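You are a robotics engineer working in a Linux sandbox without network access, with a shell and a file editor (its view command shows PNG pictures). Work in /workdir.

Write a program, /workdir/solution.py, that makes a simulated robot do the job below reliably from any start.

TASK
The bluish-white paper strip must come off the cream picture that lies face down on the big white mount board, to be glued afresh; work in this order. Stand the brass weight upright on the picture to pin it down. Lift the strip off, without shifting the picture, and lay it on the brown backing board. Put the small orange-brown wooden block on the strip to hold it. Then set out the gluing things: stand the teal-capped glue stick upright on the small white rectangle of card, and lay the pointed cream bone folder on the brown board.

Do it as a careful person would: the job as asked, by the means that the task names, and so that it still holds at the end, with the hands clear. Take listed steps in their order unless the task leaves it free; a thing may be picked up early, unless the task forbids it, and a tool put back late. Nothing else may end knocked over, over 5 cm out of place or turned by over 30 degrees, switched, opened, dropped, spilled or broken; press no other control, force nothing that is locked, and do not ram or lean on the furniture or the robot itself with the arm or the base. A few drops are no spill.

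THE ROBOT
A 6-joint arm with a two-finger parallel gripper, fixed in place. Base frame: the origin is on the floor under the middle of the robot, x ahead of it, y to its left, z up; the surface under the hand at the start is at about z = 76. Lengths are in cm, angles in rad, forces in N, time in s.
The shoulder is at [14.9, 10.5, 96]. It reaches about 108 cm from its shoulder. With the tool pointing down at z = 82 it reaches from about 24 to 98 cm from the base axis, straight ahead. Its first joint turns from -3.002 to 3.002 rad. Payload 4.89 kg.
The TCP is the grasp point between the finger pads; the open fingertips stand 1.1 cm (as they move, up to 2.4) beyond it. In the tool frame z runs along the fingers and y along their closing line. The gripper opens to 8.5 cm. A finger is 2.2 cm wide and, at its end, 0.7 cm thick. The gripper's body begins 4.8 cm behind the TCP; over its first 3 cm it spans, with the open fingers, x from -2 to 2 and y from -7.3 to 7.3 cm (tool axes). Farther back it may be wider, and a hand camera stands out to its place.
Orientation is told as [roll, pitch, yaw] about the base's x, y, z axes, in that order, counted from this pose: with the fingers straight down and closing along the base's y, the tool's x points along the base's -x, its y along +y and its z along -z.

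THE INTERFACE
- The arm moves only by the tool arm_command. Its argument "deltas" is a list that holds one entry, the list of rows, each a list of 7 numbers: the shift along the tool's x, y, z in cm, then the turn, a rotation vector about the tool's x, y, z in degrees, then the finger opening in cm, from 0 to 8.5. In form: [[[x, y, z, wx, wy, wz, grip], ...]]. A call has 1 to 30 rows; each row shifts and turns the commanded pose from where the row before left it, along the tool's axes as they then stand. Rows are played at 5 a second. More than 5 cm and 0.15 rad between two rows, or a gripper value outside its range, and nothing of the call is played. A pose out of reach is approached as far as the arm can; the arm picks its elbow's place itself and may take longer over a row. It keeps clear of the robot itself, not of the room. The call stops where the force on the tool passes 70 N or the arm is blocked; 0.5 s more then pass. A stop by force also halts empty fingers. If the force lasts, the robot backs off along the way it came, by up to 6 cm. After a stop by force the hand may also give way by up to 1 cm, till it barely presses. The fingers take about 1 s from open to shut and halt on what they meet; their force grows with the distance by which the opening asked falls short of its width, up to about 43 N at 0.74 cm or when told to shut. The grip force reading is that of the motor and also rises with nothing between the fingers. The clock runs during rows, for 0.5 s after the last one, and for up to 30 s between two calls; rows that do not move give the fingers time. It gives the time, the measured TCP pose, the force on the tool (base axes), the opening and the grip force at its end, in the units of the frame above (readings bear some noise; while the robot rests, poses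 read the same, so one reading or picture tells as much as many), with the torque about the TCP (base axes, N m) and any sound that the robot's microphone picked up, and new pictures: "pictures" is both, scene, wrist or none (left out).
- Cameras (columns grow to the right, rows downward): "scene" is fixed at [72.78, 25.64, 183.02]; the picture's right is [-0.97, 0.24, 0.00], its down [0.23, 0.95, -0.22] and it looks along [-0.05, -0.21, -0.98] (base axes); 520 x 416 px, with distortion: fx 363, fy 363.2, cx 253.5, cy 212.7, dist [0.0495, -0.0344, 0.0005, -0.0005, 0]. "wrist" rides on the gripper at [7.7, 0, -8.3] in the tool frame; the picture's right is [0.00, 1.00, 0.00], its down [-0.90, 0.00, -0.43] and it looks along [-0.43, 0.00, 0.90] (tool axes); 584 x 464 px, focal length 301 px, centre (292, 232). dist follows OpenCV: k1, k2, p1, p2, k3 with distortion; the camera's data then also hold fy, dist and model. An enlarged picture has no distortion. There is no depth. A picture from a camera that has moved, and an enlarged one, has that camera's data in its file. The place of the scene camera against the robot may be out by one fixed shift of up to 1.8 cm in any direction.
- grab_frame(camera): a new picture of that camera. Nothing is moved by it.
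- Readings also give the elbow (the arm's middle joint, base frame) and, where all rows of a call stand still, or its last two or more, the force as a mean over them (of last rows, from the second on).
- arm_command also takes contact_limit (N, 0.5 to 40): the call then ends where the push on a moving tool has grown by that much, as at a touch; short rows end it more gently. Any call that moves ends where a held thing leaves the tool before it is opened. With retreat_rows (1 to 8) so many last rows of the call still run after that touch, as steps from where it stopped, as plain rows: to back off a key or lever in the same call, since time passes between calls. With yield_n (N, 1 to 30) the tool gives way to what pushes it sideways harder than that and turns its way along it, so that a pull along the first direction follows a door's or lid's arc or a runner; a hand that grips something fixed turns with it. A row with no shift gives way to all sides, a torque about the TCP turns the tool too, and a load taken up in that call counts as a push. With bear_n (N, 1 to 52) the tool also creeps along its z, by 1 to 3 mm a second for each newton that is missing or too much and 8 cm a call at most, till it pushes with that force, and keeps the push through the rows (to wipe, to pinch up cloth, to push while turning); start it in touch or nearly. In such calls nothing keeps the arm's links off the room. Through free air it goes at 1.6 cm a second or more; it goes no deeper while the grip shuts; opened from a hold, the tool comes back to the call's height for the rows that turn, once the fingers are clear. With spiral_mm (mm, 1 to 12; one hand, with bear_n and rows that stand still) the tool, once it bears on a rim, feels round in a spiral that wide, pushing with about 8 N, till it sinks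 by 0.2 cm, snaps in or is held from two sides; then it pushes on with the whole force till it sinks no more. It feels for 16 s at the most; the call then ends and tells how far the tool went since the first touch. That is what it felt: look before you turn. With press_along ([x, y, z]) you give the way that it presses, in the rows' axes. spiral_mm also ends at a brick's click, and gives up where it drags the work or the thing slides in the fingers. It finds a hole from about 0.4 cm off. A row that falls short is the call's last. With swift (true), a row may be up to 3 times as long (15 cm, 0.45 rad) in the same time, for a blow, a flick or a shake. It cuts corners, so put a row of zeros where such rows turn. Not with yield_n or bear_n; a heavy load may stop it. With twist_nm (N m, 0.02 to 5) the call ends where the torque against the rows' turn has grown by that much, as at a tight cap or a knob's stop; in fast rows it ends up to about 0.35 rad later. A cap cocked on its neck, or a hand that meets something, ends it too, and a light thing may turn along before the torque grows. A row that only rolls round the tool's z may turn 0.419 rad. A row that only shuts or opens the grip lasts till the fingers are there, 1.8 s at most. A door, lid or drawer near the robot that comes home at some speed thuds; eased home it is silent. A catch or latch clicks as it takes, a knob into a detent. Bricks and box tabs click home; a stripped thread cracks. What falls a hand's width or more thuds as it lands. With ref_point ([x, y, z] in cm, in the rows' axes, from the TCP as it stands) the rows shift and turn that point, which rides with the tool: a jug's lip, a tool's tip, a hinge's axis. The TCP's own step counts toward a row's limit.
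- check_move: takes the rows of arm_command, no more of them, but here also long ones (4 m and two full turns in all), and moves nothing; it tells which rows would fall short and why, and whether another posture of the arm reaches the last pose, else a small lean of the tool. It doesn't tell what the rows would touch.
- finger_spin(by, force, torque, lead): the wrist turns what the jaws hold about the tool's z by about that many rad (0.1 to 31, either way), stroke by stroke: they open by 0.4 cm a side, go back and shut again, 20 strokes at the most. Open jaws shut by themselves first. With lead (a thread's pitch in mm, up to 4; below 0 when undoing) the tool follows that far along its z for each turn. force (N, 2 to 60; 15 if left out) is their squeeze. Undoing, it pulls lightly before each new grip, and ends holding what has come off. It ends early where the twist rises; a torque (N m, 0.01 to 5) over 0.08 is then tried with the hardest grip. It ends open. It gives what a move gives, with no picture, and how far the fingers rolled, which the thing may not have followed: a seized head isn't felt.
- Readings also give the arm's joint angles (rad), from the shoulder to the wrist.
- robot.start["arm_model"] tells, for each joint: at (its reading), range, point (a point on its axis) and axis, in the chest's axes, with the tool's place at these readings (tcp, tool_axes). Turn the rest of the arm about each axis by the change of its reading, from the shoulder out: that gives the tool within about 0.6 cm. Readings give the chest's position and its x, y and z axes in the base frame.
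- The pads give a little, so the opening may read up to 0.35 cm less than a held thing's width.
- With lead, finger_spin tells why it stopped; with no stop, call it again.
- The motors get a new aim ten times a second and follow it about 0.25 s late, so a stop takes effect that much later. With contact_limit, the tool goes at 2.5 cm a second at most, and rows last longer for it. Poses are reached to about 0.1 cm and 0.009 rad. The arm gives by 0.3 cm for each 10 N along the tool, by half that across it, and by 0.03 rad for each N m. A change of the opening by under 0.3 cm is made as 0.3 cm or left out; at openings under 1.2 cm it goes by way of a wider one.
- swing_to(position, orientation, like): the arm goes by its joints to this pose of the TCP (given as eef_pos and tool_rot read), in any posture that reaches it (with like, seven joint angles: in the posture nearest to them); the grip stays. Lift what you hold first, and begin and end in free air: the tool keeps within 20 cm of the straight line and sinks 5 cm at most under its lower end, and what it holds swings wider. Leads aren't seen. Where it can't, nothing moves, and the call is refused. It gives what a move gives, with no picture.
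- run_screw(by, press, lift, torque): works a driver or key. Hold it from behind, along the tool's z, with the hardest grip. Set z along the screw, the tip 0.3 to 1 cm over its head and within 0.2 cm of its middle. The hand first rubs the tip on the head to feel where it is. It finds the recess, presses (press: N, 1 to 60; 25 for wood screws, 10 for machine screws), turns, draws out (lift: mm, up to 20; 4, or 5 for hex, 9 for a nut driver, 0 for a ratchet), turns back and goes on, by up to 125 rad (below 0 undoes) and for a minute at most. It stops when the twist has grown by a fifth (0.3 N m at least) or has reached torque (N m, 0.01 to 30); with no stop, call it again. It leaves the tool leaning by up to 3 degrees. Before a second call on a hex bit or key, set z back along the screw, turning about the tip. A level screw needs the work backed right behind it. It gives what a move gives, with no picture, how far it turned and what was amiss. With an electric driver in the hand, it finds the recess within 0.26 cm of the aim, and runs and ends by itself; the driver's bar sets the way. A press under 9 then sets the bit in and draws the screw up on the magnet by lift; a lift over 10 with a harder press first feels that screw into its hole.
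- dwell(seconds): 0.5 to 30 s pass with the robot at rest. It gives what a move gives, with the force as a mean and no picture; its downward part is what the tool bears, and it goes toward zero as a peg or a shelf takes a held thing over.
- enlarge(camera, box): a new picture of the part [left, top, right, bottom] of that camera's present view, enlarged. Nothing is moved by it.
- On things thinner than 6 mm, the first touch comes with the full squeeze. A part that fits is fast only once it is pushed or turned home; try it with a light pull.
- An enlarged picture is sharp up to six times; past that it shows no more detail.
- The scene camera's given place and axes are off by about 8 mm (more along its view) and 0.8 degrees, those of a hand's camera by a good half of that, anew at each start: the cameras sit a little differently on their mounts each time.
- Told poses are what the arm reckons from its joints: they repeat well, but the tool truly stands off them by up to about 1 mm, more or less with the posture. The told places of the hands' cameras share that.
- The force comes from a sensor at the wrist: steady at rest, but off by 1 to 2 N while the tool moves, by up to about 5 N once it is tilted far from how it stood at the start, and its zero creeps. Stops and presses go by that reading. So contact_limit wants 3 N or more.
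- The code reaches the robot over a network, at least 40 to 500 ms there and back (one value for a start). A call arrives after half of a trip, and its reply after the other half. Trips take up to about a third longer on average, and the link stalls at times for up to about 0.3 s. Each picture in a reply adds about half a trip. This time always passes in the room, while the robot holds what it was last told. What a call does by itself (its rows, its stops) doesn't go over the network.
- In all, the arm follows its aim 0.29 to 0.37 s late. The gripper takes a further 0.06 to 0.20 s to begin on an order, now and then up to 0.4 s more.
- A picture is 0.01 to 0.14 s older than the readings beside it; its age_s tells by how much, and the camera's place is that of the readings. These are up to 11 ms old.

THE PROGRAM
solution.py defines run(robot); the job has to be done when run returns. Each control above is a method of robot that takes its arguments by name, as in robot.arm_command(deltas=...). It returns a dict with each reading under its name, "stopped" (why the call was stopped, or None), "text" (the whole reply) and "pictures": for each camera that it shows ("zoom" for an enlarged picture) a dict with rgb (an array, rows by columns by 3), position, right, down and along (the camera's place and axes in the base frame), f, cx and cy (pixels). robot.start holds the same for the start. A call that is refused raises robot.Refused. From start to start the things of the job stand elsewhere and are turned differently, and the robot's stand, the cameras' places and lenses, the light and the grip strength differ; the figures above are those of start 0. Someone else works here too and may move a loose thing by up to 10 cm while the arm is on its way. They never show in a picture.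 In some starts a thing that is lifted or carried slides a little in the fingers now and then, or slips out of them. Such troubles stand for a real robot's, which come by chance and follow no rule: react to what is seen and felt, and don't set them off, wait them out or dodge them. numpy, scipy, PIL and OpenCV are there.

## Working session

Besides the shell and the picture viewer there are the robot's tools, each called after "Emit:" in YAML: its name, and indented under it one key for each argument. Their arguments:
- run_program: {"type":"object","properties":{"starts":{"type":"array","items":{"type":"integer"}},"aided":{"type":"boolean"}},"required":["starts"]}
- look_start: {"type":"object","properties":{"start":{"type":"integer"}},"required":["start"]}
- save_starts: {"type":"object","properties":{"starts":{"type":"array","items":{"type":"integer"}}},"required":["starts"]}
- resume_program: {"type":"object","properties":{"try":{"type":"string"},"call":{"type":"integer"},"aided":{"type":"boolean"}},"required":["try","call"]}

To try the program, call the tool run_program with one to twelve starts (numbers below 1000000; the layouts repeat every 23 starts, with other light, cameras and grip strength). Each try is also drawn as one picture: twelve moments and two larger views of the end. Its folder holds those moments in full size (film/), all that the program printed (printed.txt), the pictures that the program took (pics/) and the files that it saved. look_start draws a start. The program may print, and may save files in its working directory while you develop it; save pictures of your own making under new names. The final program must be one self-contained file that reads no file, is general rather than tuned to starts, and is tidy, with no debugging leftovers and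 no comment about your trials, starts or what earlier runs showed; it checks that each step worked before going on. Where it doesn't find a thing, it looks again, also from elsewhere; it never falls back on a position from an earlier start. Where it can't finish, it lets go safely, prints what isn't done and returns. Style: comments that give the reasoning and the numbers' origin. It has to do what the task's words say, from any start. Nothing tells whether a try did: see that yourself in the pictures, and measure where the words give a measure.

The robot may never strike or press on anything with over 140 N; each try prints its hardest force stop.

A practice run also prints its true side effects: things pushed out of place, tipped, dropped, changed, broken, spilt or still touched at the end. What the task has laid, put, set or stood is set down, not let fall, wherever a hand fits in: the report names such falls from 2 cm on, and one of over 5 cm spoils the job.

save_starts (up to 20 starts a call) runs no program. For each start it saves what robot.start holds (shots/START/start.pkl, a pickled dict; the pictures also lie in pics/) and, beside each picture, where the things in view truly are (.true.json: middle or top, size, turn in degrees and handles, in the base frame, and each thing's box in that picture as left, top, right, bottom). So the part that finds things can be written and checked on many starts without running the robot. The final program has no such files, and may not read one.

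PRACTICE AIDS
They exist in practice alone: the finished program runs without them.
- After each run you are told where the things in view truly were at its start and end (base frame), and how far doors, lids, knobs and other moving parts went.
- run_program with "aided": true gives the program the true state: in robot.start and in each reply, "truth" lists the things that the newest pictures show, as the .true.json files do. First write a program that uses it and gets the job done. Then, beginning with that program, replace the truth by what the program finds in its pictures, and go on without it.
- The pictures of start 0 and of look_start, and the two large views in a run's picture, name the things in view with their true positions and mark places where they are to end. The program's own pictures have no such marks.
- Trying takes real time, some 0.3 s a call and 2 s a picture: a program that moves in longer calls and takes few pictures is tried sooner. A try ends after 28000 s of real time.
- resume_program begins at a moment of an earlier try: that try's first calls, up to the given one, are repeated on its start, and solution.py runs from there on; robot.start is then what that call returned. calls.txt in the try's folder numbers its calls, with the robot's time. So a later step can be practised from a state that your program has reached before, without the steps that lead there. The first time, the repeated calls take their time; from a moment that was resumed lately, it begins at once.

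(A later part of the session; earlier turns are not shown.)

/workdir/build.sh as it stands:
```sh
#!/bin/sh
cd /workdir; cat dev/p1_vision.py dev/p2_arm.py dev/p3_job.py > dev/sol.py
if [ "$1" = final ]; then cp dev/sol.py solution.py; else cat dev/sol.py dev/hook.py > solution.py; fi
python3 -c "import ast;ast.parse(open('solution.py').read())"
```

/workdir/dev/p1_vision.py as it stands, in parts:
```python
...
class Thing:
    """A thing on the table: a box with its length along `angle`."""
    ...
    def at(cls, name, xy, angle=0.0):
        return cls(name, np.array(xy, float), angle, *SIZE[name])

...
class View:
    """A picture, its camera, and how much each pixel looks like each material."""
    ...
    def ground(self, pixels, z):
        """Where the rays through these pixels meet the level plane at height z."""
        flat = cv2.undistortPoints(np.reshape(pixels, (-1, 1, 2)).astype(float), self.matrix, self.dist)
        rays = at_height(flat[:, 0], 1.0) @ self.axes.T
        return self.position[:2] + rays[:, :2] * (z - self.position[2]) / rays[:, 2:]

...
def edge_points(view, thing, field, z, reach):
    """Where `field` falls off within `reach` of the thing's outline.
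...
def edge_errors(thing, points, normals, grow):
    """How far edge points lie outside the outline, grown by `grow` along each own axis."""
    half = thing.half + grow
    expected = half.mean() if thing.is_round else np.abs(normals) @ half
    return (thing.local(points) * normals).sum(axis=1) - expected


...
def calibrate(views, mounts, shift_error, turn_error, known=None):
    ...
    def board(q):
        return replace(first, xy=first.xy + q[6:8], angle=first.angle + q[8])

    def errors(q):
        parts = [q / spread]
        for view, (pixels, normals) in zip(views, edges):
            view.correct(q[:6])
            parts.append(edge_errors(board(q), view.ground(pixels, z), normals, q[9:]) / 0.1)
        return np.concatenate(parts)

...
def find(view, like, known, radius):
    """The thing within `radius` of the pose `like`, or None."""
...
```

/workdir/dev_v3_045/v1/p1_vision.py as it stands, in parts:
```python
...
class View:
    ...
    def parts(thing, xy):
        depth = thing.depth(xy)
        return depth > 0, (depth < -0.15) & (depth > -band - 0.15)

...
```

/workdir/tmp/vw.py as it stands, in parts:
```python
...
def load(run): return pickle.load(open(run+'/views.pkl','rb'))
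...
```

View /workdir/runs/046_start1018/film.png

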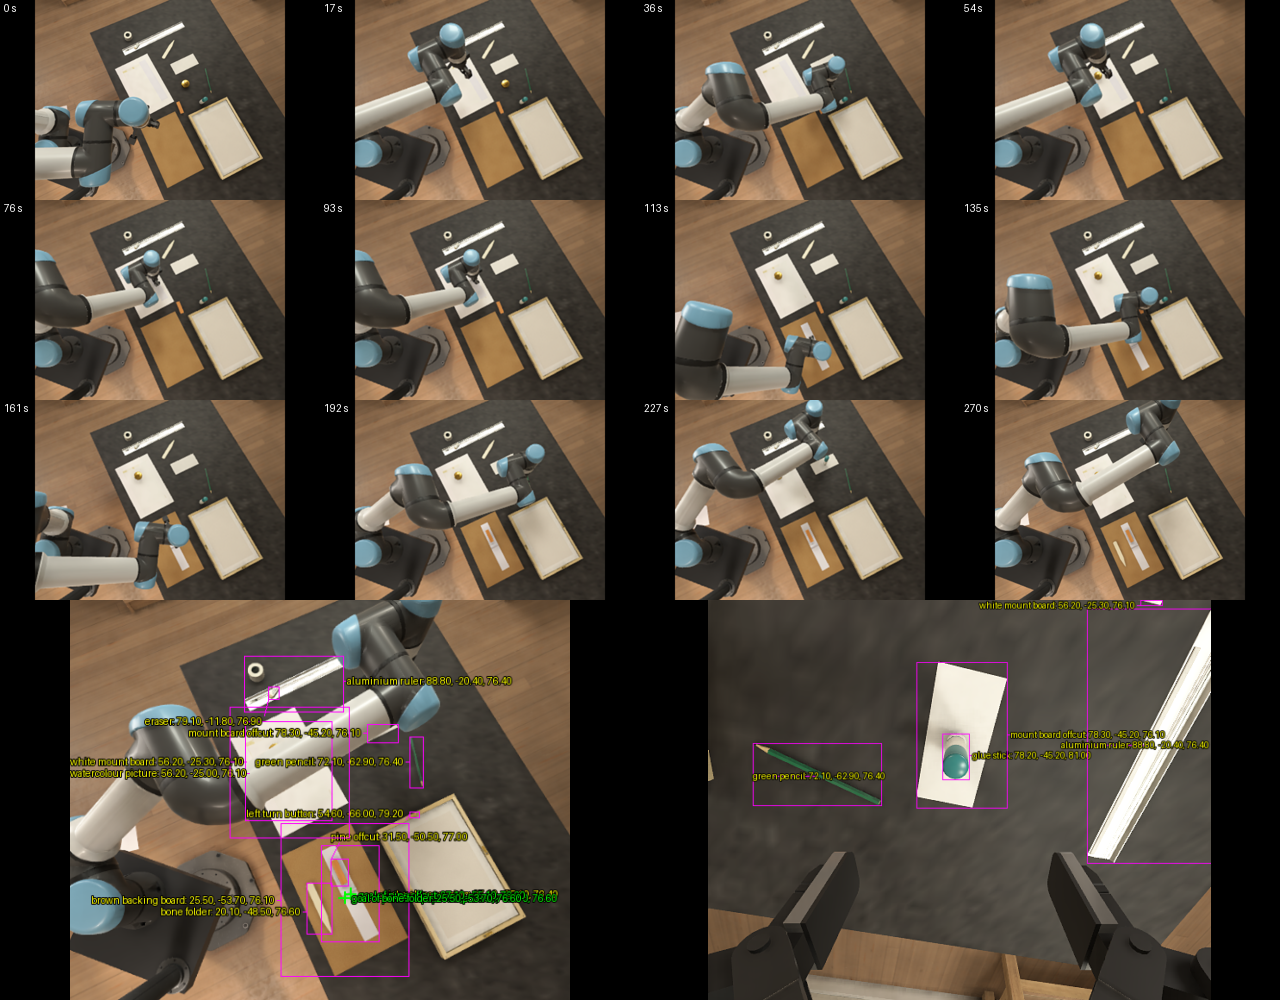

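```bash
cd /workdir && ls runs/046_start1014 && sed -n 1,110p runs/046_start1014/log.txt | cut -c1-190
```

```text
calls.txt
film
film.png
log.txt
pics
printed.txt
solution.py
views.pkl
survey
   #1 t5 n21 [86.51, -21.14, 100.98] [0.0, -0.15, -0.25] F [0.3, 0.7, -0.2] w 8.51 gf 0.1   
  view 0 mount True mount(92.3,-22.0) 
   #3 t9 n11 [90.87, -21.65, 97.03] [-0.01, 0.0, 1.05] F [0.2, 1.3, -0.1] w 8.51 gf 0.0   
  view 1 mount True mount(92.6,-21.9) 
   #5 t15 n22 [87.93, -20.9, 105.02] [-0.0, -0.0, -1.55] F [-0.3, 0.3, 0.1] w 8.51 gf 0.1   
  view 2 mount True mount(92.2,-22.0) 
   #7 t21 n11 [88.67, -20.73, 100.96] [0.0, -0.15, -0.24] F [0.7, 0.5, -0.4] w 8.51 gf 0.1   
  view 3 strip True folder(76.6,-32.7) |mount(92.3,-21.7) |strip(85.6,-22.3) 
  fix [0.24, -0.08, 0.81] [0.07, -0.01, 0.25] [0.67, 0.84, 0.09]
stand_weight
   #9 t25 n8 [81.36, 2.07, 101.01] [0.0, 0.0, 0.03] F [0.2, -0.5, 0.4] w 8.51 gf 0.1   
  view 4 weight True block(75.5,-17.8) |weight(81.2,2.2) 
  grasp [81.22, 2.16, 78.49] yaw 0.00 lean 0.00 cost 4.84 room 3.0
   #11 t27 n4 [81.36, 2.21, 90.48] [0.0, -0.0, 0.0] F [0.3, -0.5, -0.5] w 8.51 gf 0.0   
  view 5 weight True weight(81.2,2.2) 
pick  
   #13 t29 n1 [81.34, 2.18, 90.53] [0.0, -0.0, 0.0] F [0.2, -0.2, -0.2] w 6.83 gf 0.1   
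   #14 t32 n14 [81.15, 2.17, 83.94] [0.0, -0.0, 0.0] F [-0.4, 0.8, 0.4] w 6.83 gf 0.0 {'contact_limit': 6}  
   #15 t34 n2 [81.18, 2.2, 83.23] [-0.0, -0.0, 0.0] F [0.3, 0.9, 0.3] w 6.83 gf 0.0 {'contact_limit': 6}  
  view 6 gone? weight False [0.89, 1.0]
   #17 t37 n10 [81.22, 2.17, 78.57] [-0.0, 0.01, 0.0] F [0.0, -0.1, -0.1] w 6.83 gf 0.0 {'contact_limit': 6}  
  view 7 gone? weight False [0.64, 0.68]
   #19 t40 n6 [81.21, 2.14, 78.53] [0.0, 0.01, 0.0] F [0.0, 0.4, 0.4] w 5.02 gf 31.4   
carry   mount 
  route 12 h 2 2 2 2 2 2 2 2 2 2 2 2
   #20 t44 n14 [87.68, -4.39, 80.38] [0.0, 0.0, 0.0] F [0.5, 0.3, -0.4] w 0.0 gf 23.1  stopped in row 9: the held thing left the tool; th 
abandon 
   #21 t44 n1 [87.68, -4.37, 80.37] [0.0, 0.0, 0.0] F [0.2, 0.3, -0.6] w 0.0 gf 26.3   
let_go 
   #22 t47 n2 [87.68, -4.38, 80.42] [0.0, 0.0, 0.0] F [0.2, -0.5, -1.0] w 6.83 gf 0.1   
   #23 t48 n2 [87.64, -4.39, 83.99] [0.0, 0.0, 0.0] F [-0.2, 0.6, -0.1] w 6.83 gf 0.1   
   #24 t49 n2 [87.77, -4.38, 90.46] [0.0, 0.0, 0.0] F [0.0, 0.3, -0.6] w 6.83 gf 0.1   
   #25 t51 n6 [88.67, -20.74, 101.05] [0.0, -0.15, -0.25] F [-0.3, 0.5, -1.1] w 8.51 gf 0.0   
  view 8 mount True folder(76.6,-32.8) |mount(92.4,-21.8) |strip(85.7,-22.4) |weight(83.9,-1.6) 
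  grasp [83.88, -1.62, 78.49] yaw 0.00 lean 0.00 cost 4.84 room 6.4
   #27 t55 n7 [83.8, -1.62, 90.46] [-0.0, 0.0, 0.0] F [-0.4, 0.5, 0.7] w 8.51 gf 0.0   
  view 9 weight True weight(84.3,-1.4) 
pick  
   #29 t56 n1 [83.81, -1.61, 90.5] [-0.0, 0.0, 0.0] F [-0.2, 0.7, 0.7] w 6.83 gf 0.0   
   #30 t60 n14 [84.23, -1.4, 83.97] [-0.0, 0.0, -0.0] F [0.4, 0.5, -0.4] w 6.83 gf 0.0 {'contact_limit': 6}  
   #31 t61 n2 [84.3, -1.41, 83.22] [0.01, 0.0, 0.0] F [-0.5, 0.3, 0.1] w 6.83 gf 0.1 {'contact_limit': 6}  
  view 10 gone? weight False [0.88, 1.0]
   #33 t64 n10 [84.32, -1.4, 78.57] [-0.0, 0.0, -0.01] F [-0.1, 1.1, -0.6] w 6.83 gf 0.0 {'contact_limit': 6}  
  view 11 gone? weight False [0.69, 0.68]
   #35 t68 n6 [84.32, -1.42, 78.62] [-0.0, 0.0, -0.01] F [-0.6, -0.2, 2.3] w 5.02 gf 31.0   
carry   mount 
  route 9 h 2 2 2 2 2 2 2 2 2
   #36 t71 n11 [92.14, -14.77, 80.1] [0.0, -0.0, 0.0] F [0.0, 0.4, -3.9] w 5.02 gf 31.4   
  view 12 mount False strip(85.6,-22.5) 
   #38 t73 n1 [92.11, -14.72, 79.92] [-0.0, 0.0, 0.0] F [-0.6, 0.1, -3.5] w 5.02 gf 31.7 {'contact_limit': 6}  
   #39 t76 n10 [92.06, -14.74, 78.89] [-0.0, 0.0, 0.0] F [-0.2, 1.0, -3.2] w 5.02 gf 31.4 {'contact_limit': 3}  
let_go 
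   #40 t78 n6 [92.07, -14.75, 78.9] [-0.0, 0.0, 0.0] F [-0.3, 0.1, -0.4] w 5.45 gf 0.0   
   #41 t80 n2 [92.07, -14.75, 78.91] [-0.0, 0.0, 0.0] F [0.0, 0.0, -0.5] w 6.83 gf 0.0   
   #42 t81 n3 [92.07, -14.76, 84.01] [-0.0, 0.0, 0.0] F [0.1, -0.3, 0.3] w 6.83 gf 0.0   
   #43 t82 n2 [92.08, -14.75, 90.46] [-0.0, 0.0, 0.0] F [-0.2, 1.0, -0.4] w 6.83 gf 0.0   
   #44 t84 n4 [88.67, -20.87, 101.04] [0.0, -0.15, -0.25] F [0.5, 0.4, -0.3] w 8.51 gf 0.1   
  view 13 mount True folder(76.6,-32.7) |mount(92.4,-21.8) |strip(86.0,-22.3) |weight(91.8,-14.6) 
move_strip
   #46 t88 n13 [88.72, 23.93, 100.96] [-0.0, -0.15, 0.28] F [0.8, 0.1, -0.1] w 8.51 gf 0.1   
  view 14 board True board(92.1,25.3) 
  grasp [86.02, -22.34, 78.4] yaw 0.08 lean 0.00 cost 0.00 room 2.2
   #48 t92 n14 [86.19, -22.37, 94.4] [0.0, -0.0, 0.09] F [0.3, -0.7, 0.5] w 8.51 gf 0.2   
  view 15 strip True block(75.7,-17.9) |folder(76.6,-32.8) |mount(92.4,-21.8) |strip(86.0,-22.4) |weight(91.6,-14.9) 
pinch  
   #50 t95 n1 [86.19, -22.37, 94.4] [-0.0, -0.0, 0.09] F [0.0, -0.3, 0.5] w 6.24 gf 0.0   
   #51 t100 n21 [85.96, -22.4, 83.87] [0.01, 0.0, 0.09] F [0.0, -0.3, -0.1] w 6.24 gf 0.2 {'contact_limit': 6}  
   #52 t102 n9 [86.05, -22.37, 79.35] [0.0, -0.0, 0.08] F [0.7, -0.1, -0.1] w 6.24 gf 0.0 {'contact_limit': 6}  
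  view 16 gone? strip False [0.94, 0.4]
   #54 t107 n24 [86.03, -22.47, 78.07] [0.0, -0.0, 0.08] F [0.3, 0.2, 0.8] w 6.24 gf 0.6 {'contact_limit': 3} stopped in row 17: the force on the tool changed b 
   #55 t109 n4 [86.03, -22.47, 78.06] [-0.0, -0.0, 0.08] F [-0.9, 1.0, 4.1] w 6.24 gf 0.1 {'bear_n': 4}  
   #56 t111 n2 [86.07, -22.47, 78.16] [-0.0, -0.0, 0.08] F [-0.5, 0.6, 4.0] w 5.91 gf 1.9 {'bear_n': 4}  
   #57 t112 n2 [86.08, -22.48, 78.08] [-0.0, -0.0, 0.08] F [-0.5, 0.4, 3.2] w 6.2 gf 0.4 {'bear_n': 4}  
   #58 t113 n1 [86.01, -22.45, 79.09] [-0.0, -0.0, 0.08] F [-0.1, 0.6, 0.1] w 6.2 gf 0.1   
   #59 t115 n2 [86.02, -22.46, 79.11] [-0.0, -0.0, 0.08] F [-0.1, 0.8, -0.5] w 4.19 gf 0.0   
   #60 t117 n16 [86.06, -22.45, 78.49] [0.0, -0.0, 0.08] F [1.0, 1.2, 0.5] w 4.19 gf 0.2 {'contact_limit': 3} stopped in row 10: the force on the tool changed b 
   #61 t119 n4 [86.06, -22.45, 78.48] [0.0, -0.0, 0.08] F [0.3, 1.5, 3.7] w 4.19 gf 0.3 {'bear_n': 4}  
   #62 t128 n11 [86.06, -22.48, 78.64] [-0.0, -0.01, 0.08] F [0.1, 0.6, 3.9] w 0.17 gf 6.5 {'bear_n': 4}  
   #63 t129 n1 [86.06, -22.48, 78.64] [-0.0, -0.01, 0.08] F [0.3, 0.6, 4.2] w 0.17 gf 6.7   
carry   board 
  route 29 h 2 2 2 2 2 2 2 2 2 2 2 2 2 2 2 2 2 2 2 2 2 2 2 2 2 2 2 2 2
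   #64 t137 n30 [81.78, 2.34, 90.65] [-0.0, -0.0, -0.04] F [-0.1, 0.8, -0.3] w 0.17 gf 7.1   
   #65 t140 n14 [91.23, 25.43, 90.61] [-0.0, -0.0, -0.05] F [0.2, 0.2, 0.3] w 0.17 gf 6.8   
  view 17 board True board(92.2,25.3) 
lay   
   #67 t144 n14 [91.1, 25.3, 79.51] [0.0, 0.0, -0.04] F [0.5, 0.6, 0.5] w 0.17 gf 6.6   
   #68 t147 n25 [91.12, 25.32, 78.81] [0.0, 0.0, -0.04] F [0.4, 1.6, 0.3] w 0.17 gf 6.8 {'contact_limit': 3} stopped in row 12: the force on the tool changed b 
   #69 t149 n3 [91.15, 25.32, 78.8] [0.0, -0.0, -0.04] F [-0.2, 1.4, 4.8] w 0.17 gf 6.5 {'bear_n': 3}  
   #70 t151 n7 [91.13, 25.32, 78.63] [0.0, 0.0, -0.04] F [0.8, 1.2, 1.3] w 4.19 gf 0.2 {'bear_n': 3}  
let_go 
   #71 t152 n2 [91.13, 25.32, 78.62] [0.0, 0.0, -0.04] F [0.7, 1.0, 1.5] w 4.19 gf 0.2   
   #72 t154 n3 [91.17, 25.33, 83.93] [0.0, 0.0, -0.04] F [0.4, 0.6, -0.7] w 4.19 gf 0.0   
   #73 t155 n2 [91.12, 25.25, 90.44] [0.0, 0.0, -0.04] F [0.9, 0.3, -0.4] w 4.19 gf 0.1   
   #74 t157 n4 [88.57, 24.26, 101.02] [0.0, -0.14, 0.29] F [0.3, 0.2, -0.4] w 8.51 gf 0.1   
  view 18 board True board(92.1,25.3) |strip(91.0,24.2) 
put_block
   #76 t161 n14 [75.67, -17.89, 100.82] [0.0, -0.0, -0.25] F [0.3, 0.7, -0.6] w 8.51 gf 0.1   
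  view 19 block True block(75.7,-17.9) |folder(76.6,-32.8) 
  grasp [75.68, -17.91, 78.55] yaw 0.18 lean 0.00 cost 4.84 room 3.9
   #78 t163 n4 [75.7, -17.92, 90.47] [0.0, 0.01, 0.18] F [0.5, 0.7, -0.1] w 8.51 gf 0.0   
  view 20 block True block(75.7,-17.9) 
pick  
   #80 t166 n1 [75.69, -17.92, 90.5] [0.0, 0.01, 0.17] F [0.7, 0.9, -0.1] w 3.8 gf 0.0   
   #81 t169 n14 [75.75, -17.9, 84.07] [-0.0, 0.0, 0.17] F [0.5, 0.3, 0.1] w 3.8 gf 0.0 {'contact_limit': 6}  
   #82 t172 n7 [75.73, -17.9, 80.84] [-0.0, 0.0, 0.17] F [-0.8, 0.6, 0.3] w 3.8 gf 0.0 {'contact_limit': 6}  
  view 21 gone? block False [0.95, 0.74]
   #84 t174 n4 [75.76, -17.87, 79.21] [0.0, -0.0, 0.17] F [-0.1, 0.7, -0.5] w 3.8 gf 0.0 {'contact_limit': 6}  
   #85 t177 n17 [75.76, -17.87, 78.28] [0.0, -0.0, 0.17] F [-0.1, 0.4, 0.3] w 3.83 gf 0.4 {'contact_limit': 3} stopped in row 13: the force on the tool changed b 
   #86 t178 n1 [75.78, -17.87, 78.49] [0.0, -0.0, 0.17] F [-0.3, 0.5, 0.2] w 3.8 gf 0.1   
```

Emit:
run_program:
  starts: [1014]
  aided: true

```text
start 1014: the program ran to its end; ended at 366 s after 190 calls; force stops 0; side effects: none; picture: runs/047_start1014/film.png
truly, at the start (base frame, cm): brass paper weight middle [81.2, 2.1, 78.2], turned -163.0 degrees; watercolour picture middle [92.5, -22.1, 76.1], its own corners [[101.3, -35.9, 76.2], [100.2, -7.6, 76.2], [83.8, -8.2, 76.2], [84.9, -36.5, 76.2]], 100% lying open; picture's paper strip middle [85.7, -22.5, 76.2], its own corners [[89.2, -37.1, 76.3], [86.9, -7.5, 76.3], [82.2, -7.9, 76.2], [84.5, -37.5, 76.2]], 100% lying open; brown backing board middle [92.3, 25.2, 76.1], turned 88.0 degrees; pine offcut middle [75.6, -18.0, 76.7], turned -170.0 degrees; glue stick middle [60.3, -10.7, 80.8],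 turned -84.0 degrees; mount board offcut middle [52.9, -32.0, 76.1], turned -29.0 degrees; bone folder middle [76.6, -32.8, 76.3], turned -73.0 degrees; far turn button middle [51.1, 25.9, 79.2], turned to 0.0 degrees (shut 0.0, open 90.0); filler sheet middle [63.5, 27.1, 78.5], its own corners [[73.0, 11.6, 78.5], [73.0, 42.6, 78.5], [54.0, 42.6, 78.5], [54.0, 11.6, 78.5]], 100% lying open; white window mat middle [63.5, 27.1, 78.4], turned 90.0 degrees; pine picture frame middle [63.5, 27.1, 77.5], turned 90.0 degrees; right turn button middle [62.3, 46.1, 79.2], turned to 0.0 degrees (shut 0.0, open 90.0); left turn button middle [64.7, 8.1, 79.2], turned to 0.0 degrees (shut 0.0, open 90.0); near turn button middle [75.9, 28.3, 79.2], turned to 0.0 degrees (shut 0.0, open 90.0); green pencil middle [54.5, -6.5, 76.4], turned 74.0 degrees
truly, at the end (base frame, cm): brass paper weight middle [92.2, -14.7, 78.2], turned -164.0 degrees; watercolour picture middle [92.5, -22.1, 76.1], its own corners [[101.3, -35.9, 76.2], [100.2, -7.6, 76.2], [83.8, -8.2, 76.2], [84.9, -36.5, 76.2]], 100% lying open; picture's paper strip middle [90.9, 23.9, 76.4], its own corners [[92.8, 10.0, 76.4], [93.6, 37.6, 76.4], [89.0, 37.7, 76.3], [88.1, 10.2, 76.3]], 100% lying open; brown backing board middle [92.3, 25.2, 76.1], turned 88.0 degrees; pine offcut middle [90.8, 18.3, 77.0], turned -92.0 degrees; glue stick middle [52.9, -32.0, 81.0], turned -114.0 degrees; mount board offcut middle [52.9, -32.0, 76.1], turned -29.0 degrees; bone folder middle [84.9, 31.6, 76.6], turned 88.0 degrees; green pencil middle [54.5, -6.5, 76.4], turned 74.0 degrees; aluminium ruler middle [72.8, -48.3, 76.4], turned 92.0 degrees; eraser middle [85.7, -47.6, 76.9], turned 33.0 degrees
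truly, parts that move: far turn button turns from 0 (shut) to 90 (open) degrees: 0 at the start, 0 to 0 on the way, 0 at the end; right turn button turns from 0 (shut) to 90 (open) degrees: 0 at the start, 0 to 0 on the way, 0 at the end; left turn button turns from 0 (shut) to 90 (open) degrees: 0 at the start, 0 to 0 on the way, 0 at the end; near turn button turns from 0 (shut) to 90 (open) degrees: 0 at the start, 0 to 0 on the way, 0 at the end
{'weight': 'PC', 'h': [1.6, 3.1, 1.6, 1.6, 2.7, 2.6, 2.7], 'strip': 'PCL', 'block': 'PC', 'glue': 'PC', 'folder': 'PcPcPC', 'pic': 0.0} ['#136 stopped in row 11: the held thing left the to', '#156 stopped in row 11: the held thing left the to']
```

```bash
cd /workdir && sed -n 36,46p runs/046_start1014/calls.txt | cut -c1-150 && cat > solution.py <<'E'
import numpy as np
def show(robot, tag):
    for cam in ("wrist", "scene"):
        for t in robot.grab_frame(camera=cam).get("truth") or []:
            if t["name"] in ("watercolour picture", "brass paper weight"):
                print(tag, cam, t["name"], t["centre"], t.get("own_corners", ""), t.get("tilt", ""))
def run(robot):
    show(robot, "before")
    z = [0.0] * 6
    robot.arm_command(deltas=[[z + [w] for w in (4.62, 4.62, 5.02, 5.02, 5.42, 5.42)]], pictures="none")
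    show(robot, "eased")
    robot.arm_command(deltas=[[z + [6.8]] * 2], pictures="none")
    show(robot, "open")
E
```

```text
36 71.1 s arm_command
37 71.2 s grab_frame
38 72.8 s arm_command
39 75.5 s arm_command
40 78.3 s arm_command
41 79.7 s arm_command
42 81.1 s arm_command
43 82.3 s arm_command
44 83.9 s arm_command
45 84.0 s grab_frame
46 88.4 s arm_command
```

Emit:
resume_program:
  try: "046_start1014"
  call: 39
  aided: true

```text
start 1014: the program ran to its end; ended at 81 s after 8 calls; force stops 0; side effects: none; picture: runs/048_start1014/film.png
truly, at the start (base frame, cm): brass paper weight middle [81.2, 2.1, 78.2], turned -163.0 degrees; watercolour picture middle [92.5, -22.1, 76.1], its own corners [[101.3, -35.9, 76.2], [100.2, -7.6, 76.2], [83.8, -8.2, 76.2], [84.9, -36.5, 76.2]], 100% lying open; picture's paper strip middle [85.7, -22.5, 76.2], its own corners [[89.2, -37.1, 76.3], [86.9, -7.5, 76.3], [82.2, -7.9, 76.2], [84.5, -37.5, 76.2]], 100% lying open; brown backing board middle [92.3, 25.2, 76.1], turned 88.0 degrees; pine offcut middle [75.6, -18.0, 76.7], turned -170.0 degrees; glue stick middle [60.3, -10.7, 80.8], turned -84.0 degrees; mount board offcut middle [52.9, -32.0, 76.1], turned -29.0 degrees; bone folder middle [76.6, -32.8, 76.3], turned -73.0 degrees; far turn button middle [51.1, 25.9, 79.2], turned to 0.0 degrees (shut 0.0, open 90.0); filler sheet middle [63.5, 27.1, 78.5], its own corners [[73.0, 11.6, 78.5], [73.0, 42.6, 78.5], [54.0, 42.6, 78.5], [54.0, 11.6, 78.5]], 100% lying open; white window mat middle [63.5, 27.1, 78.4], turned 90.0 degrees; pine picture frame middle [63.5, 27.1, 77.5], turned 90.0 degrees; right turn button middle [62.3, 46.1, 79.2], turned to 0.0 degrees (shut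 0.0, open 90.0); left turn button middle [64.7, 8.1, 79.2], turned to 0.0 degrees (shut 0.0, open 90.0); near turn button middle [75.9, 28.3, 79.2], turned to 0.0 degrees (shut 0.0, open 90.0); green pencil middle [54.5, -6.5, 76.4], turned 74.0 degrees
truly, at the end (base frame, cm): brass paper weight middle [92.0, -14.7, 78.2], turned -180.0 degrees; watercolour picture middle [92.5, -22.1, 76.1], its own corners [[101.3, -35.9, 76.2], [100.2, -7.6, 76.2], [83.8, -8.3, 76.2], [84.9, -36.6, 76.2]], 100% lying open; picture's paper strip middle [85.7, -22.5, 76.2], its own corners [[89.2, -37.2, 76.3], [86.9, -7.6, 76.3], [82.2, -7.9, 76.3], [84.6, -37.5, 76.2]], 100% lying open; brown backing board middle [92.3, 25.2, 76.1], turned 88.0 degrees; pine offcut middle [75.6, -18.0, 76.7], turned -170.0 degrees; glue stick middle [60.3, -10.7, 80.8], turned -84.0 degrees; mount board offcut middle [52.9, -32.0, 76.1], turned -29.0 degrees; white mount board middle [92.4, -21.9, 76.1], turned 92.0 degrees; eraser middle [85.7, -47.6, 76.9], turned 33.0 degrees; left turn button middle [64.7, 8.1, 79.2], turned to 0.0 degrees (shut 0.0, open 90.0); green pencil middle [54.5, -6.5, 76.4], turned 74.0 degrees; aluminium ruler middle [72.8, -48.3, 76.4], turned 92.0 degrees; third length of tape middle [88.6, -54.2, 77.5], its own corners [[90.1, -55.1, 76.1], [87.0, -54.0, 76.1], [86.9, -54.1, 79.0], [90.0, -55.0, 79.0]], 18% lying open; second length of tape middle [85.8, -55.4, 77.5], its own corners [[86.9, -54.0, 76.1], [85.5, -57.3, 76.1], [85.5, -56.9, 79.0], [86.8, -54.1, 79.0]], 19% lying open; opened tape roll middle [87.9, -56.4, 77.5], turned 90.0 degrees
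truly, parts that move: far turn button turns from 0 (shut) to 90 (open) degrees: 0 at the start, 0 to 0 on the way, 0 at the end; right turn button turns from 0 (shut) to 90 (open) degrees: 0 at the start, 0 to 0 on the way, 0 at the end; left turn button turns from 0 (shut) to 90 (open) degrees: 0 at the start, 0 to 0 on the way, 0 at the end; near turn button turns from 0 (shut) to 90 (open) degrees: 0 at the start, 0 to 0 on the way, 0 at the end
before wrist brass paper weight [92.0, -14.7, 78.5]  0
before wrist watercolour picture [92.5, -22.1, 76.1] [[101.3, -35.9, 76.2], [100.2, -7.6, 76.2], [83.8, -8.3, 76.2], [84.9, -36.6, 76.2]] 
before scene brass paper weight [92.0, -14.7, 78.5]  0
before scene watercolour picture [92.5, -22.1, 76.1] [[101.3, -35.9, 76.2], [100.2, -7.6, 76.2], [83.8, -8.3, 76.2], [84.9, -36.6, 76.2]] 
eased wrist brass paper weight [92.0, -14.7, 78.2]  0
eased wrist watercolour picture [92.5, -22.1, 76.1] [[101.3, -35.9, 76.2], [100.2, -7.6, 76.2], [83.8, -8.3, 76.2], [84.9, -36.6, 76.2]] 
eased scene brass paper weight [92.0, -14.7, 78.2]  0
eased scene watercolour picture [92.5, -22.1, 76.1] [[101.3, -35.9, 76.2], [100.2, -7.6, 76.2], [83.8, -8.3, 76.2], [84.9, -36.6, 76.2]] 
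open wrist brass paper weight [92.0, -14.7, 78.2]  0
open wrist watercolour picture [92.5, -22.1, 76.1] [[101.3, -35.9, 76.2], [100.2, -7.6, 76.2], [83.8, -8.3, 76.2], [84.9, -36.6, 76.2]] 
open scene brass paper weight [92.0, -14.7, 78.2]  0
open scene watercolour picture [92.5, -22.1, 76.1] [[101.3, -35.9, 76.2], [100.2, -7.6, 76.2], [83.8, -8.3, 76.2], [84.9, -36.6, 76.2]]
```

```bash
cd /workdir && cat > solution.py <<'E'
def show(robot, tag):
    for t in robot.grab_frame(camera="wrist").get("truth") or []:
        if t["name"] in ("watercolour picture", "picture's paper strip"):
            print(tag, t["name"], t["centre"], t.get("own_corners", ""), t.get("top_z"))
def run(robot):
    show(robot, "now")
E
```

```text
(no output)
```

Emit:
resume_program:
  try: "046_start1014"
  call: 63
  aided: true

```text
start 1014: the program ran to its end; ended at 129 s after 1 calls; force stops 0; side effects: picture is still touched; strip is still touched; picture: runs/049_start1014/film.png
truly, at the start (base frame, cm): brass paper weight middle [81.2, 2.1, 78.2], turned -163.0 degrees; watercolour picture middle [92.5, -22.1, 76.1], its own corners [[101.3, -35.9, 76.2], [100.2, -7.6, 76.2], [83.8, -8.2, 76.2], [84.9, -36.5, 76.2]], 100% lying open; picture's paper strip middle [85.7, -22.5, 76.2], its own corners [[89.2, -37.1, 76.3], [86.9, -7.5, 76.3], [82.2, -7.9, 76.2], [84.5, -37.5, 76.2]], 100% lying open; brown backing board middle [92.3, 25.2, 76.1], turned 88.0 degrees; pine offcut middle [75.6, -18.0, 76.7], turned -170.0 degrees; glue stick middle [60.3, -10.7, 80.8], turned -84.0 degrees; mount board offcut middle [52.9, -32.0, 76.1], turned -29.0 degrees; bone folder middle [76.6, -32.8, 76.3], turned -73.0 degrees; far turn button middle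 [51.1, 25.9, 79.2], turned to 0.0 degrees (shut 0.0, open 90.0); filler sheet middle [63.5, 27.1, 78.5], its own corners [[73.0, 11.6, 78.5], [73.0, 42.6, 78.5], [54.0, 42.6, 78.5], [54.0, 11.6, 78.5]], 100% lying open; white window mat middle [63.5, 27.1, 78.4], turned 90.0 degrees; pine picture frame middle [63.5, 27.1, 77.5], turned 90.0 degrees; right turn button middle [62.3, 46.1, 79.2], turned to 0.0 degrees (shut 0.0, open 90.0); left turn button middle [64.7, 8.1, 79.2], turned to 0.0 degrees (shut 0.0, open 90.0); near turn button middle [75.9, 28.3, 79.2], turned to 0.0 degrees (shut 0.0, open 90.0); green pencil middle [54.5, -6.5, 76.4], turned 74.0 degrees
truly, at the end (base frame, cm): brass paper weight middle [92.1, -14.7, 78.2], turned 179.0 degrees; watercolour picture middle [92.8, -22.1, 76.1], its own corners [[101.6, -35.8, 76.2], [100.3, -7.6, 76.2], [83.9, -8.3, 76.2], [85.3, -36.6, 76.2]], 100% lying open; picture's paper strip middle [86.1, -22.4, 76.3], its own corners [[89.6, -35.4, 76.2], [87.2, -9.1, 76.2], [82.6, -9.5, 76.3], [84.9, -35.8, 76.2]], 97% lying open; brown backing board middle [92.3, 25.2, 76.1], turned 88.0 degrees; pine offcut middle [75.6, -18.0, 76.7], turned -170.0 degrees; glue stick middle [60.3, -10.7, 80.8], turned -84.0 degrees; mount board offcut middle [52.9, -32.0, 76.1], turned -29.0 degrees; bone folder middle [76.6, -32.8, 76.3], turned -73.0 degrees; white mount board middle [92.4, -21.9, 76.1], turned 92.0 degrees; eraser middle [85.7, -47.6, 76.9], turned 33.0 degrees; aluminium ruler middle [72.8, -48.3, 76.4], turned 92.0 degrees; third length of tape middle [88.6, -54.2, 77.5], its own corners [[90.1, -55.1, 76.1], [87.0, -54.0, 76.1], [86.9, -54.1, 79.0], [90.0, -55.0, 79.0]], 18% lying open; second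 length of tape middle [85.8, -55.4, 77.5], its own corners [[86.9, -54.0, 76.1], [85.5, -57.3, 76.1], [85.5, -56.9, 79.0], [86.8, -54.1, 79.0]], 19% lying open; opened tape roll middle [87.9, -56.4, 77.5], turned 90.0 degrees; green pencil middle [54.5, -6.5, 76.4], turned 74.0 degrees; left turn button middle [64.7, 8.1, 79.2], turned to 0.0 degrees (shut 0.0, open 90.0)
truly, parts that move: far turn button turns from 0 (shut) to 90 (open) degrees: 0 at the start, 0 to 0 on the way, 0 at the end; right turn button turns from 0 (shut) to 90 (open) degrees: 0 at the start, 0 to 0 on the way, 0 at the end; left turn button turns from 0 (shut) to 90 (open) degrees: 0 at the start, 0 to 0 on the way, 0 at the end; near turn button turns from 0 (shut) to 90 (open) degrees: 0 at the start, 0 to 0 on the way, 0 at the end
now watercolour picture [92.8, -22.1, 76.1] [[101.6, -35.8, 76.2], [100.3, -7.6, 76.2], [83.9, -8.3, 76.2], [85.3, -36.6, 76.2]] 76.2
now picture's paper strip [86.1, -22.4, 76.3] [[89.6, -35.4, 76.2], [87.2, -9.1, 76.2], [82.6, -9.5, 76.3], [84.9, -35.8, 76.2]] 77.8
```

Emit:
resume_program:
  try: "046_start1014"
  call: 52
  aided: true

```text
start 1014: the program ran to its end; ended at 103 s after 1 calls; force stops 0; side effects: none; picture: runs/050_start1014/film.png
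truly, at the start (base frame, cm): brass paper weight middle [81.2, 2.1, 78.2], turned -163.0 degrees; watercolour picture middle [92.5, -22.1, 76.1], its own corners [[101.3, -35.9, 76.2], [100.2, -7.6, 76.2], [83.8, -8.2, 76.2], [84.9, -36.5, 76.2]], 100% lying open; picture's paper strip middle [85.7, -22.5, 76.2], its own corners [[89.2, -37.1, 76.3], [86.9, -7.5, 76.3], [82.2, -7.9, 76.2], [84.5, -37.5, 76.2]], 100% lying open; brown backing board middle [92.3, 25.2, 76.1], turned 88.0 degrees; pine offcut middle [75.6, -18.0, 76.7], turned -170.0 degrees; glue stick middle [60.3, -10.7, 80.8], turned -84.0 degrees; mount board offcut middle [52.9, -32.0, 76.1], turned -29.0 degrees; bone folder middle [76.6, -32.8, 76.3], turned -73.0 degrees; far turn button middle [51.1, 25.9, 79.2], turned to 0.0 degrees (shut 0.0, open 90.0); filler sheet middle [63.5, 27.1, 78.5], its own corners [[73.0, 11.6, 78.5], [73.0, 42.6, 78.5], [54.0, 42.6, 78.5], [54.0, 11.6, 78.5]], 100% lying open; white window mat middle [63.5, 27.1, 78.4], turned 90.0 degrees; pine picture frame middle [63.5, 27.1, 77.5], turned 90.0 degrees; right turn button middle [62.3, 46.1, 79.2], turned to 0.0 degrees (shut 0.0, open 90.0); left turn button middle [64.7, 8.1, 79.2], turned to 0.0 degrees (shut 0.0, open 90.0); near turn button middle [75.9, 28.3, 79.2], turned to 0.0 degrees (shut 0.0, open 90.0); green pencil middle [54.5, -6.5, 76.4], turned 74.0 degrees
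truly, at the end (base frame, cm): brass paper weight middle [92.1, -14.6, 78.2], turned 178.0 degrees; watercolour picture middle [92.7, -22.1, 76.1], its own corners [[101.5, -35.9, 76.2], [100.4, -7.6, 76.2], [84.0, -8.2, 76.2], [85.1, -36.5, 76.2]], 100% lying open; picture's paper strip middle [86.1, -22.5, 76.2], its own corners [[89.7, -37.1, 76.3], [87.1, -7.5, 76.3], [82.4, -7.9, 76.3], [85.1, -37.5, 76.2]], 100% lying open; brown backing board middle [92.3, 25.2, 76.1], turned 88.0 degrees; pine offcut middle [75.6, -18.0, 76.7], turned -170.0 degrees; glue stick middle [60.3, -10.7, 80.8], turned -84.0 degrees; mount board offcut middle [52.9, -32.0, 76.1], turned -29.0 degrees; bone folder middle [76.6, -32.8, 76.3], turned -73.0 degrees; white mount board middle [92.4, -21.9, 76.1], turned 92.0 degrees; eraser middle [85.7, -47.6, 76.9], turned 33.0 degrees; aluminium ruler middle [72.8, -48.3, 76.4], turned 92.0 degrees; third length of tape middle [88.6, -54.2, 77.5], its own corners [[90.1, -55.1, 76.1], [87.0, -54.0, 76.1], [86.9, -54.1, 79.0], [90.0, -55.0, 79.0]], 18% lying open; second length of tape middle [85.8, -55.4, 77.5], its own corners [[86.9, -54.0, 76.1], [85.5, -57.3, 76.1], [85.5, -56.9, 79.0], [86.8, -54.1, 79.0]], 19% lying open; opened tape roll middle [87.9, -56.4, 77.5], turned 90.0 degrees; green pencil middle [54.5, -6.5, 76.4], turned 74.0 degrees; left turn button middle [64.7, 8.1, 79.2], turned to 0.0 degrees (shut 0.0, open 90.0)
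truly, parts that move: far turn button turns from 0 (shut) to 90 (open) degrees: 0 at the start, 0 to 0 on the way, 0 at the end; right turn button turns from 0 (shut) to 90 (open) degrees: 0 at the start, 0 to 0 on the way, 0 at the end; left turn button turns from 0 (shut) to 90 (open) degrees: 0 at the start, 0 to 0 on the way, 0 at the end; near turn button turns from 0 (shut) to 90 (open) degrees: 0 at the start, 0 to 0 on the way, 0 at the end
now watercolour picture [92.7, -22.1, 76.1] [[101.5, -35.9, 76.2], [100.4, -7.6, 76.2], [84.0, -8.2, 76.2], [85.1, -36.5, 76.2]] 76.2
now picture's paper strip [86.1, -22.5, 76.2] [[89.7, -37.1, 76.3], [87.1, -7.5, 76.3], [82.4, -7.9, 76.3], [85.1, -37.5, 76.2]] 76.3
```

```bash
cd /workdir && ./build.sh final && python3 - <<'E'
import numpy as np, cv2, pickle, importlib.util
spec=importlib.util.spec_from_file_location('s','solution.py'); s=importlib.util.module_from_spec(spec); import sys; sys.modules['s']=s; spec.loader.exec_module(s)
st=pickle.load(open('shots/0/start.pkl','rb'))
v=s.View(st['pictures']['scene'],np.zeros(6))
try: print(v.ground(np.empty((0,2)),76))
except Exception as e: print('ERR',type(e),e)
# number of clean mount edge points in the scene view, over the saved starts
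import glob
ns=[]
for f in sorted(glob.glob('shots/*/start.pkl'))[:40]:
    st=pickle.load(open(f,'rb')); v=s.View(st['pictures']['scene'],np.zeros(6))
    mid=v.ground(v.matrix[:2,2],76)[0]
    m=s.find(v,s.Thing.at('mount',mid),{},70)
    ns.append(None if m is None else len(s.edge_points(v,m,v.white,76.1,0.8)[0]))
print(ns)
E
python3 -m pyflakes solution.py 2>&1 | head; awk 'length>120' solution.py | wc -l; grep -n -i -E "print|open\(|pickle|truth|debug|TODO" solution.py
```

```text
ERR <class 'cv2.error'> OpenCV(4.12.0) /io/opencv/modules/calib3d/src/undistort.dispatch.cpp:347: error: (-215:Assertion failed) CV_IS_MAT(_src) && CV_IS_MAT(_dst) && (_src->rows == 1 || _src->cols == 1) && (_dst->rows == 1 || _dst->cols == 1) && _src->cols + _src->rows - 1 == _dst->rows + _dst->cols - 1 && (CV_MAT_TYPE(_src->type) == CV_32FC2 || CV_MAT_TYPE(_src->type) == CV_64FC2) && (CV_MAT_TYPE(_dst->type) == CV_32FC2 || CV_MAT_TYPE(_dst->type) == CV_64FC2) in function 'cvUndistortPointsInternal'

[120, 120, 120, 120, 120, 120, 120, 120, 120, 111, 87, 120, 120, 120, 120, 120, 120, 120, 110, 120, 120, 120, 120, 120, 120, 120, 120, 120, 109, 120, 120, 120, 120, 120, 120, 120, 120, 120, 120, 120]
python3.13: No module named pyflakes
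0
99:        """How far points lie inside the footprint; below 0 they are outside."""
106:        """Points round the footprint, at most about 1 cm apart."""
239:    """How well the first of `fields` fills the thing's footprint and the second rings it:
1382:        print(f"Stopped: {trouble}. Not done:", "; ".join(text for text in steps if text in undone + [current]))
```

```bash
cd /workdir && python3 - <<'E'
p='dev/p1_vision.py'
s=open(p).read()
old='''            parts.append(edge_errors(board(q), view.ground(pixels, z), normals, q[9:]) / 0.1)
'''
new='''            if len(pixels):
                parts.append(edge_errors(board(q), view.ground(pixels, z), normals, q[9:]) / 0.1)
'''
assert s.count(old)==1
open(p,'w').write(s.replace(old,new))
E
./build.sh final && tail -22 solution.py && md5sum solution.py && python3 -c "print([(n,n%23) for n in range(2001,2024)])"
```

```text
        self.transfer("folder", "board", self.board_spots, self.on_board)


def run(robot):
    job = Job(robot)
    steps = {"stand the weight on the picture": job.stand_weight,
             "lay the strip on the brown board": job.move_strip,
             "put the block on the strip": job.put_block,
             "stand the glue stick on the card": job.stand_glue,
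             "lay the bone folder on the brown board": job.lay_folder}
    undone, current = list(steps), None
    try:
        job.survey()
        # A step that already holds only looks, so the second round is the final check.
        for current in 2 * list(steps):
            steps[current]()
            undone = [text for text in undone if text != current]
        current = None
    except (Unfinished, robot.Refused) as trouble:
        print(f"Stopped: {trouble}. Not done:", "; ".join(text for text in steps if text in undone + [current]))
        job.abandon(job.arm.opening if not job.held else min(job.arm.width + 2, FULLY_OPEN))
    job.rise(SURVEY)
ea8f71f41e4017809c59b840cb1e7afb  solution.py
[(2001, 0), (2002, 1), (2003, 2), (2004, 3), (2005, 4), (2006, 5), (2007, 6), (2008, 7), (2009, 8), (2010, 9), (2011, 10), (2012, 11), (2013, 12), (2014, 13), (2015, 14), (2016, 15), (2017, 16), (2018, 17), (2019, 18), (2020, 19), (2021, 20), (2022, 21), (2023, 22)]
```

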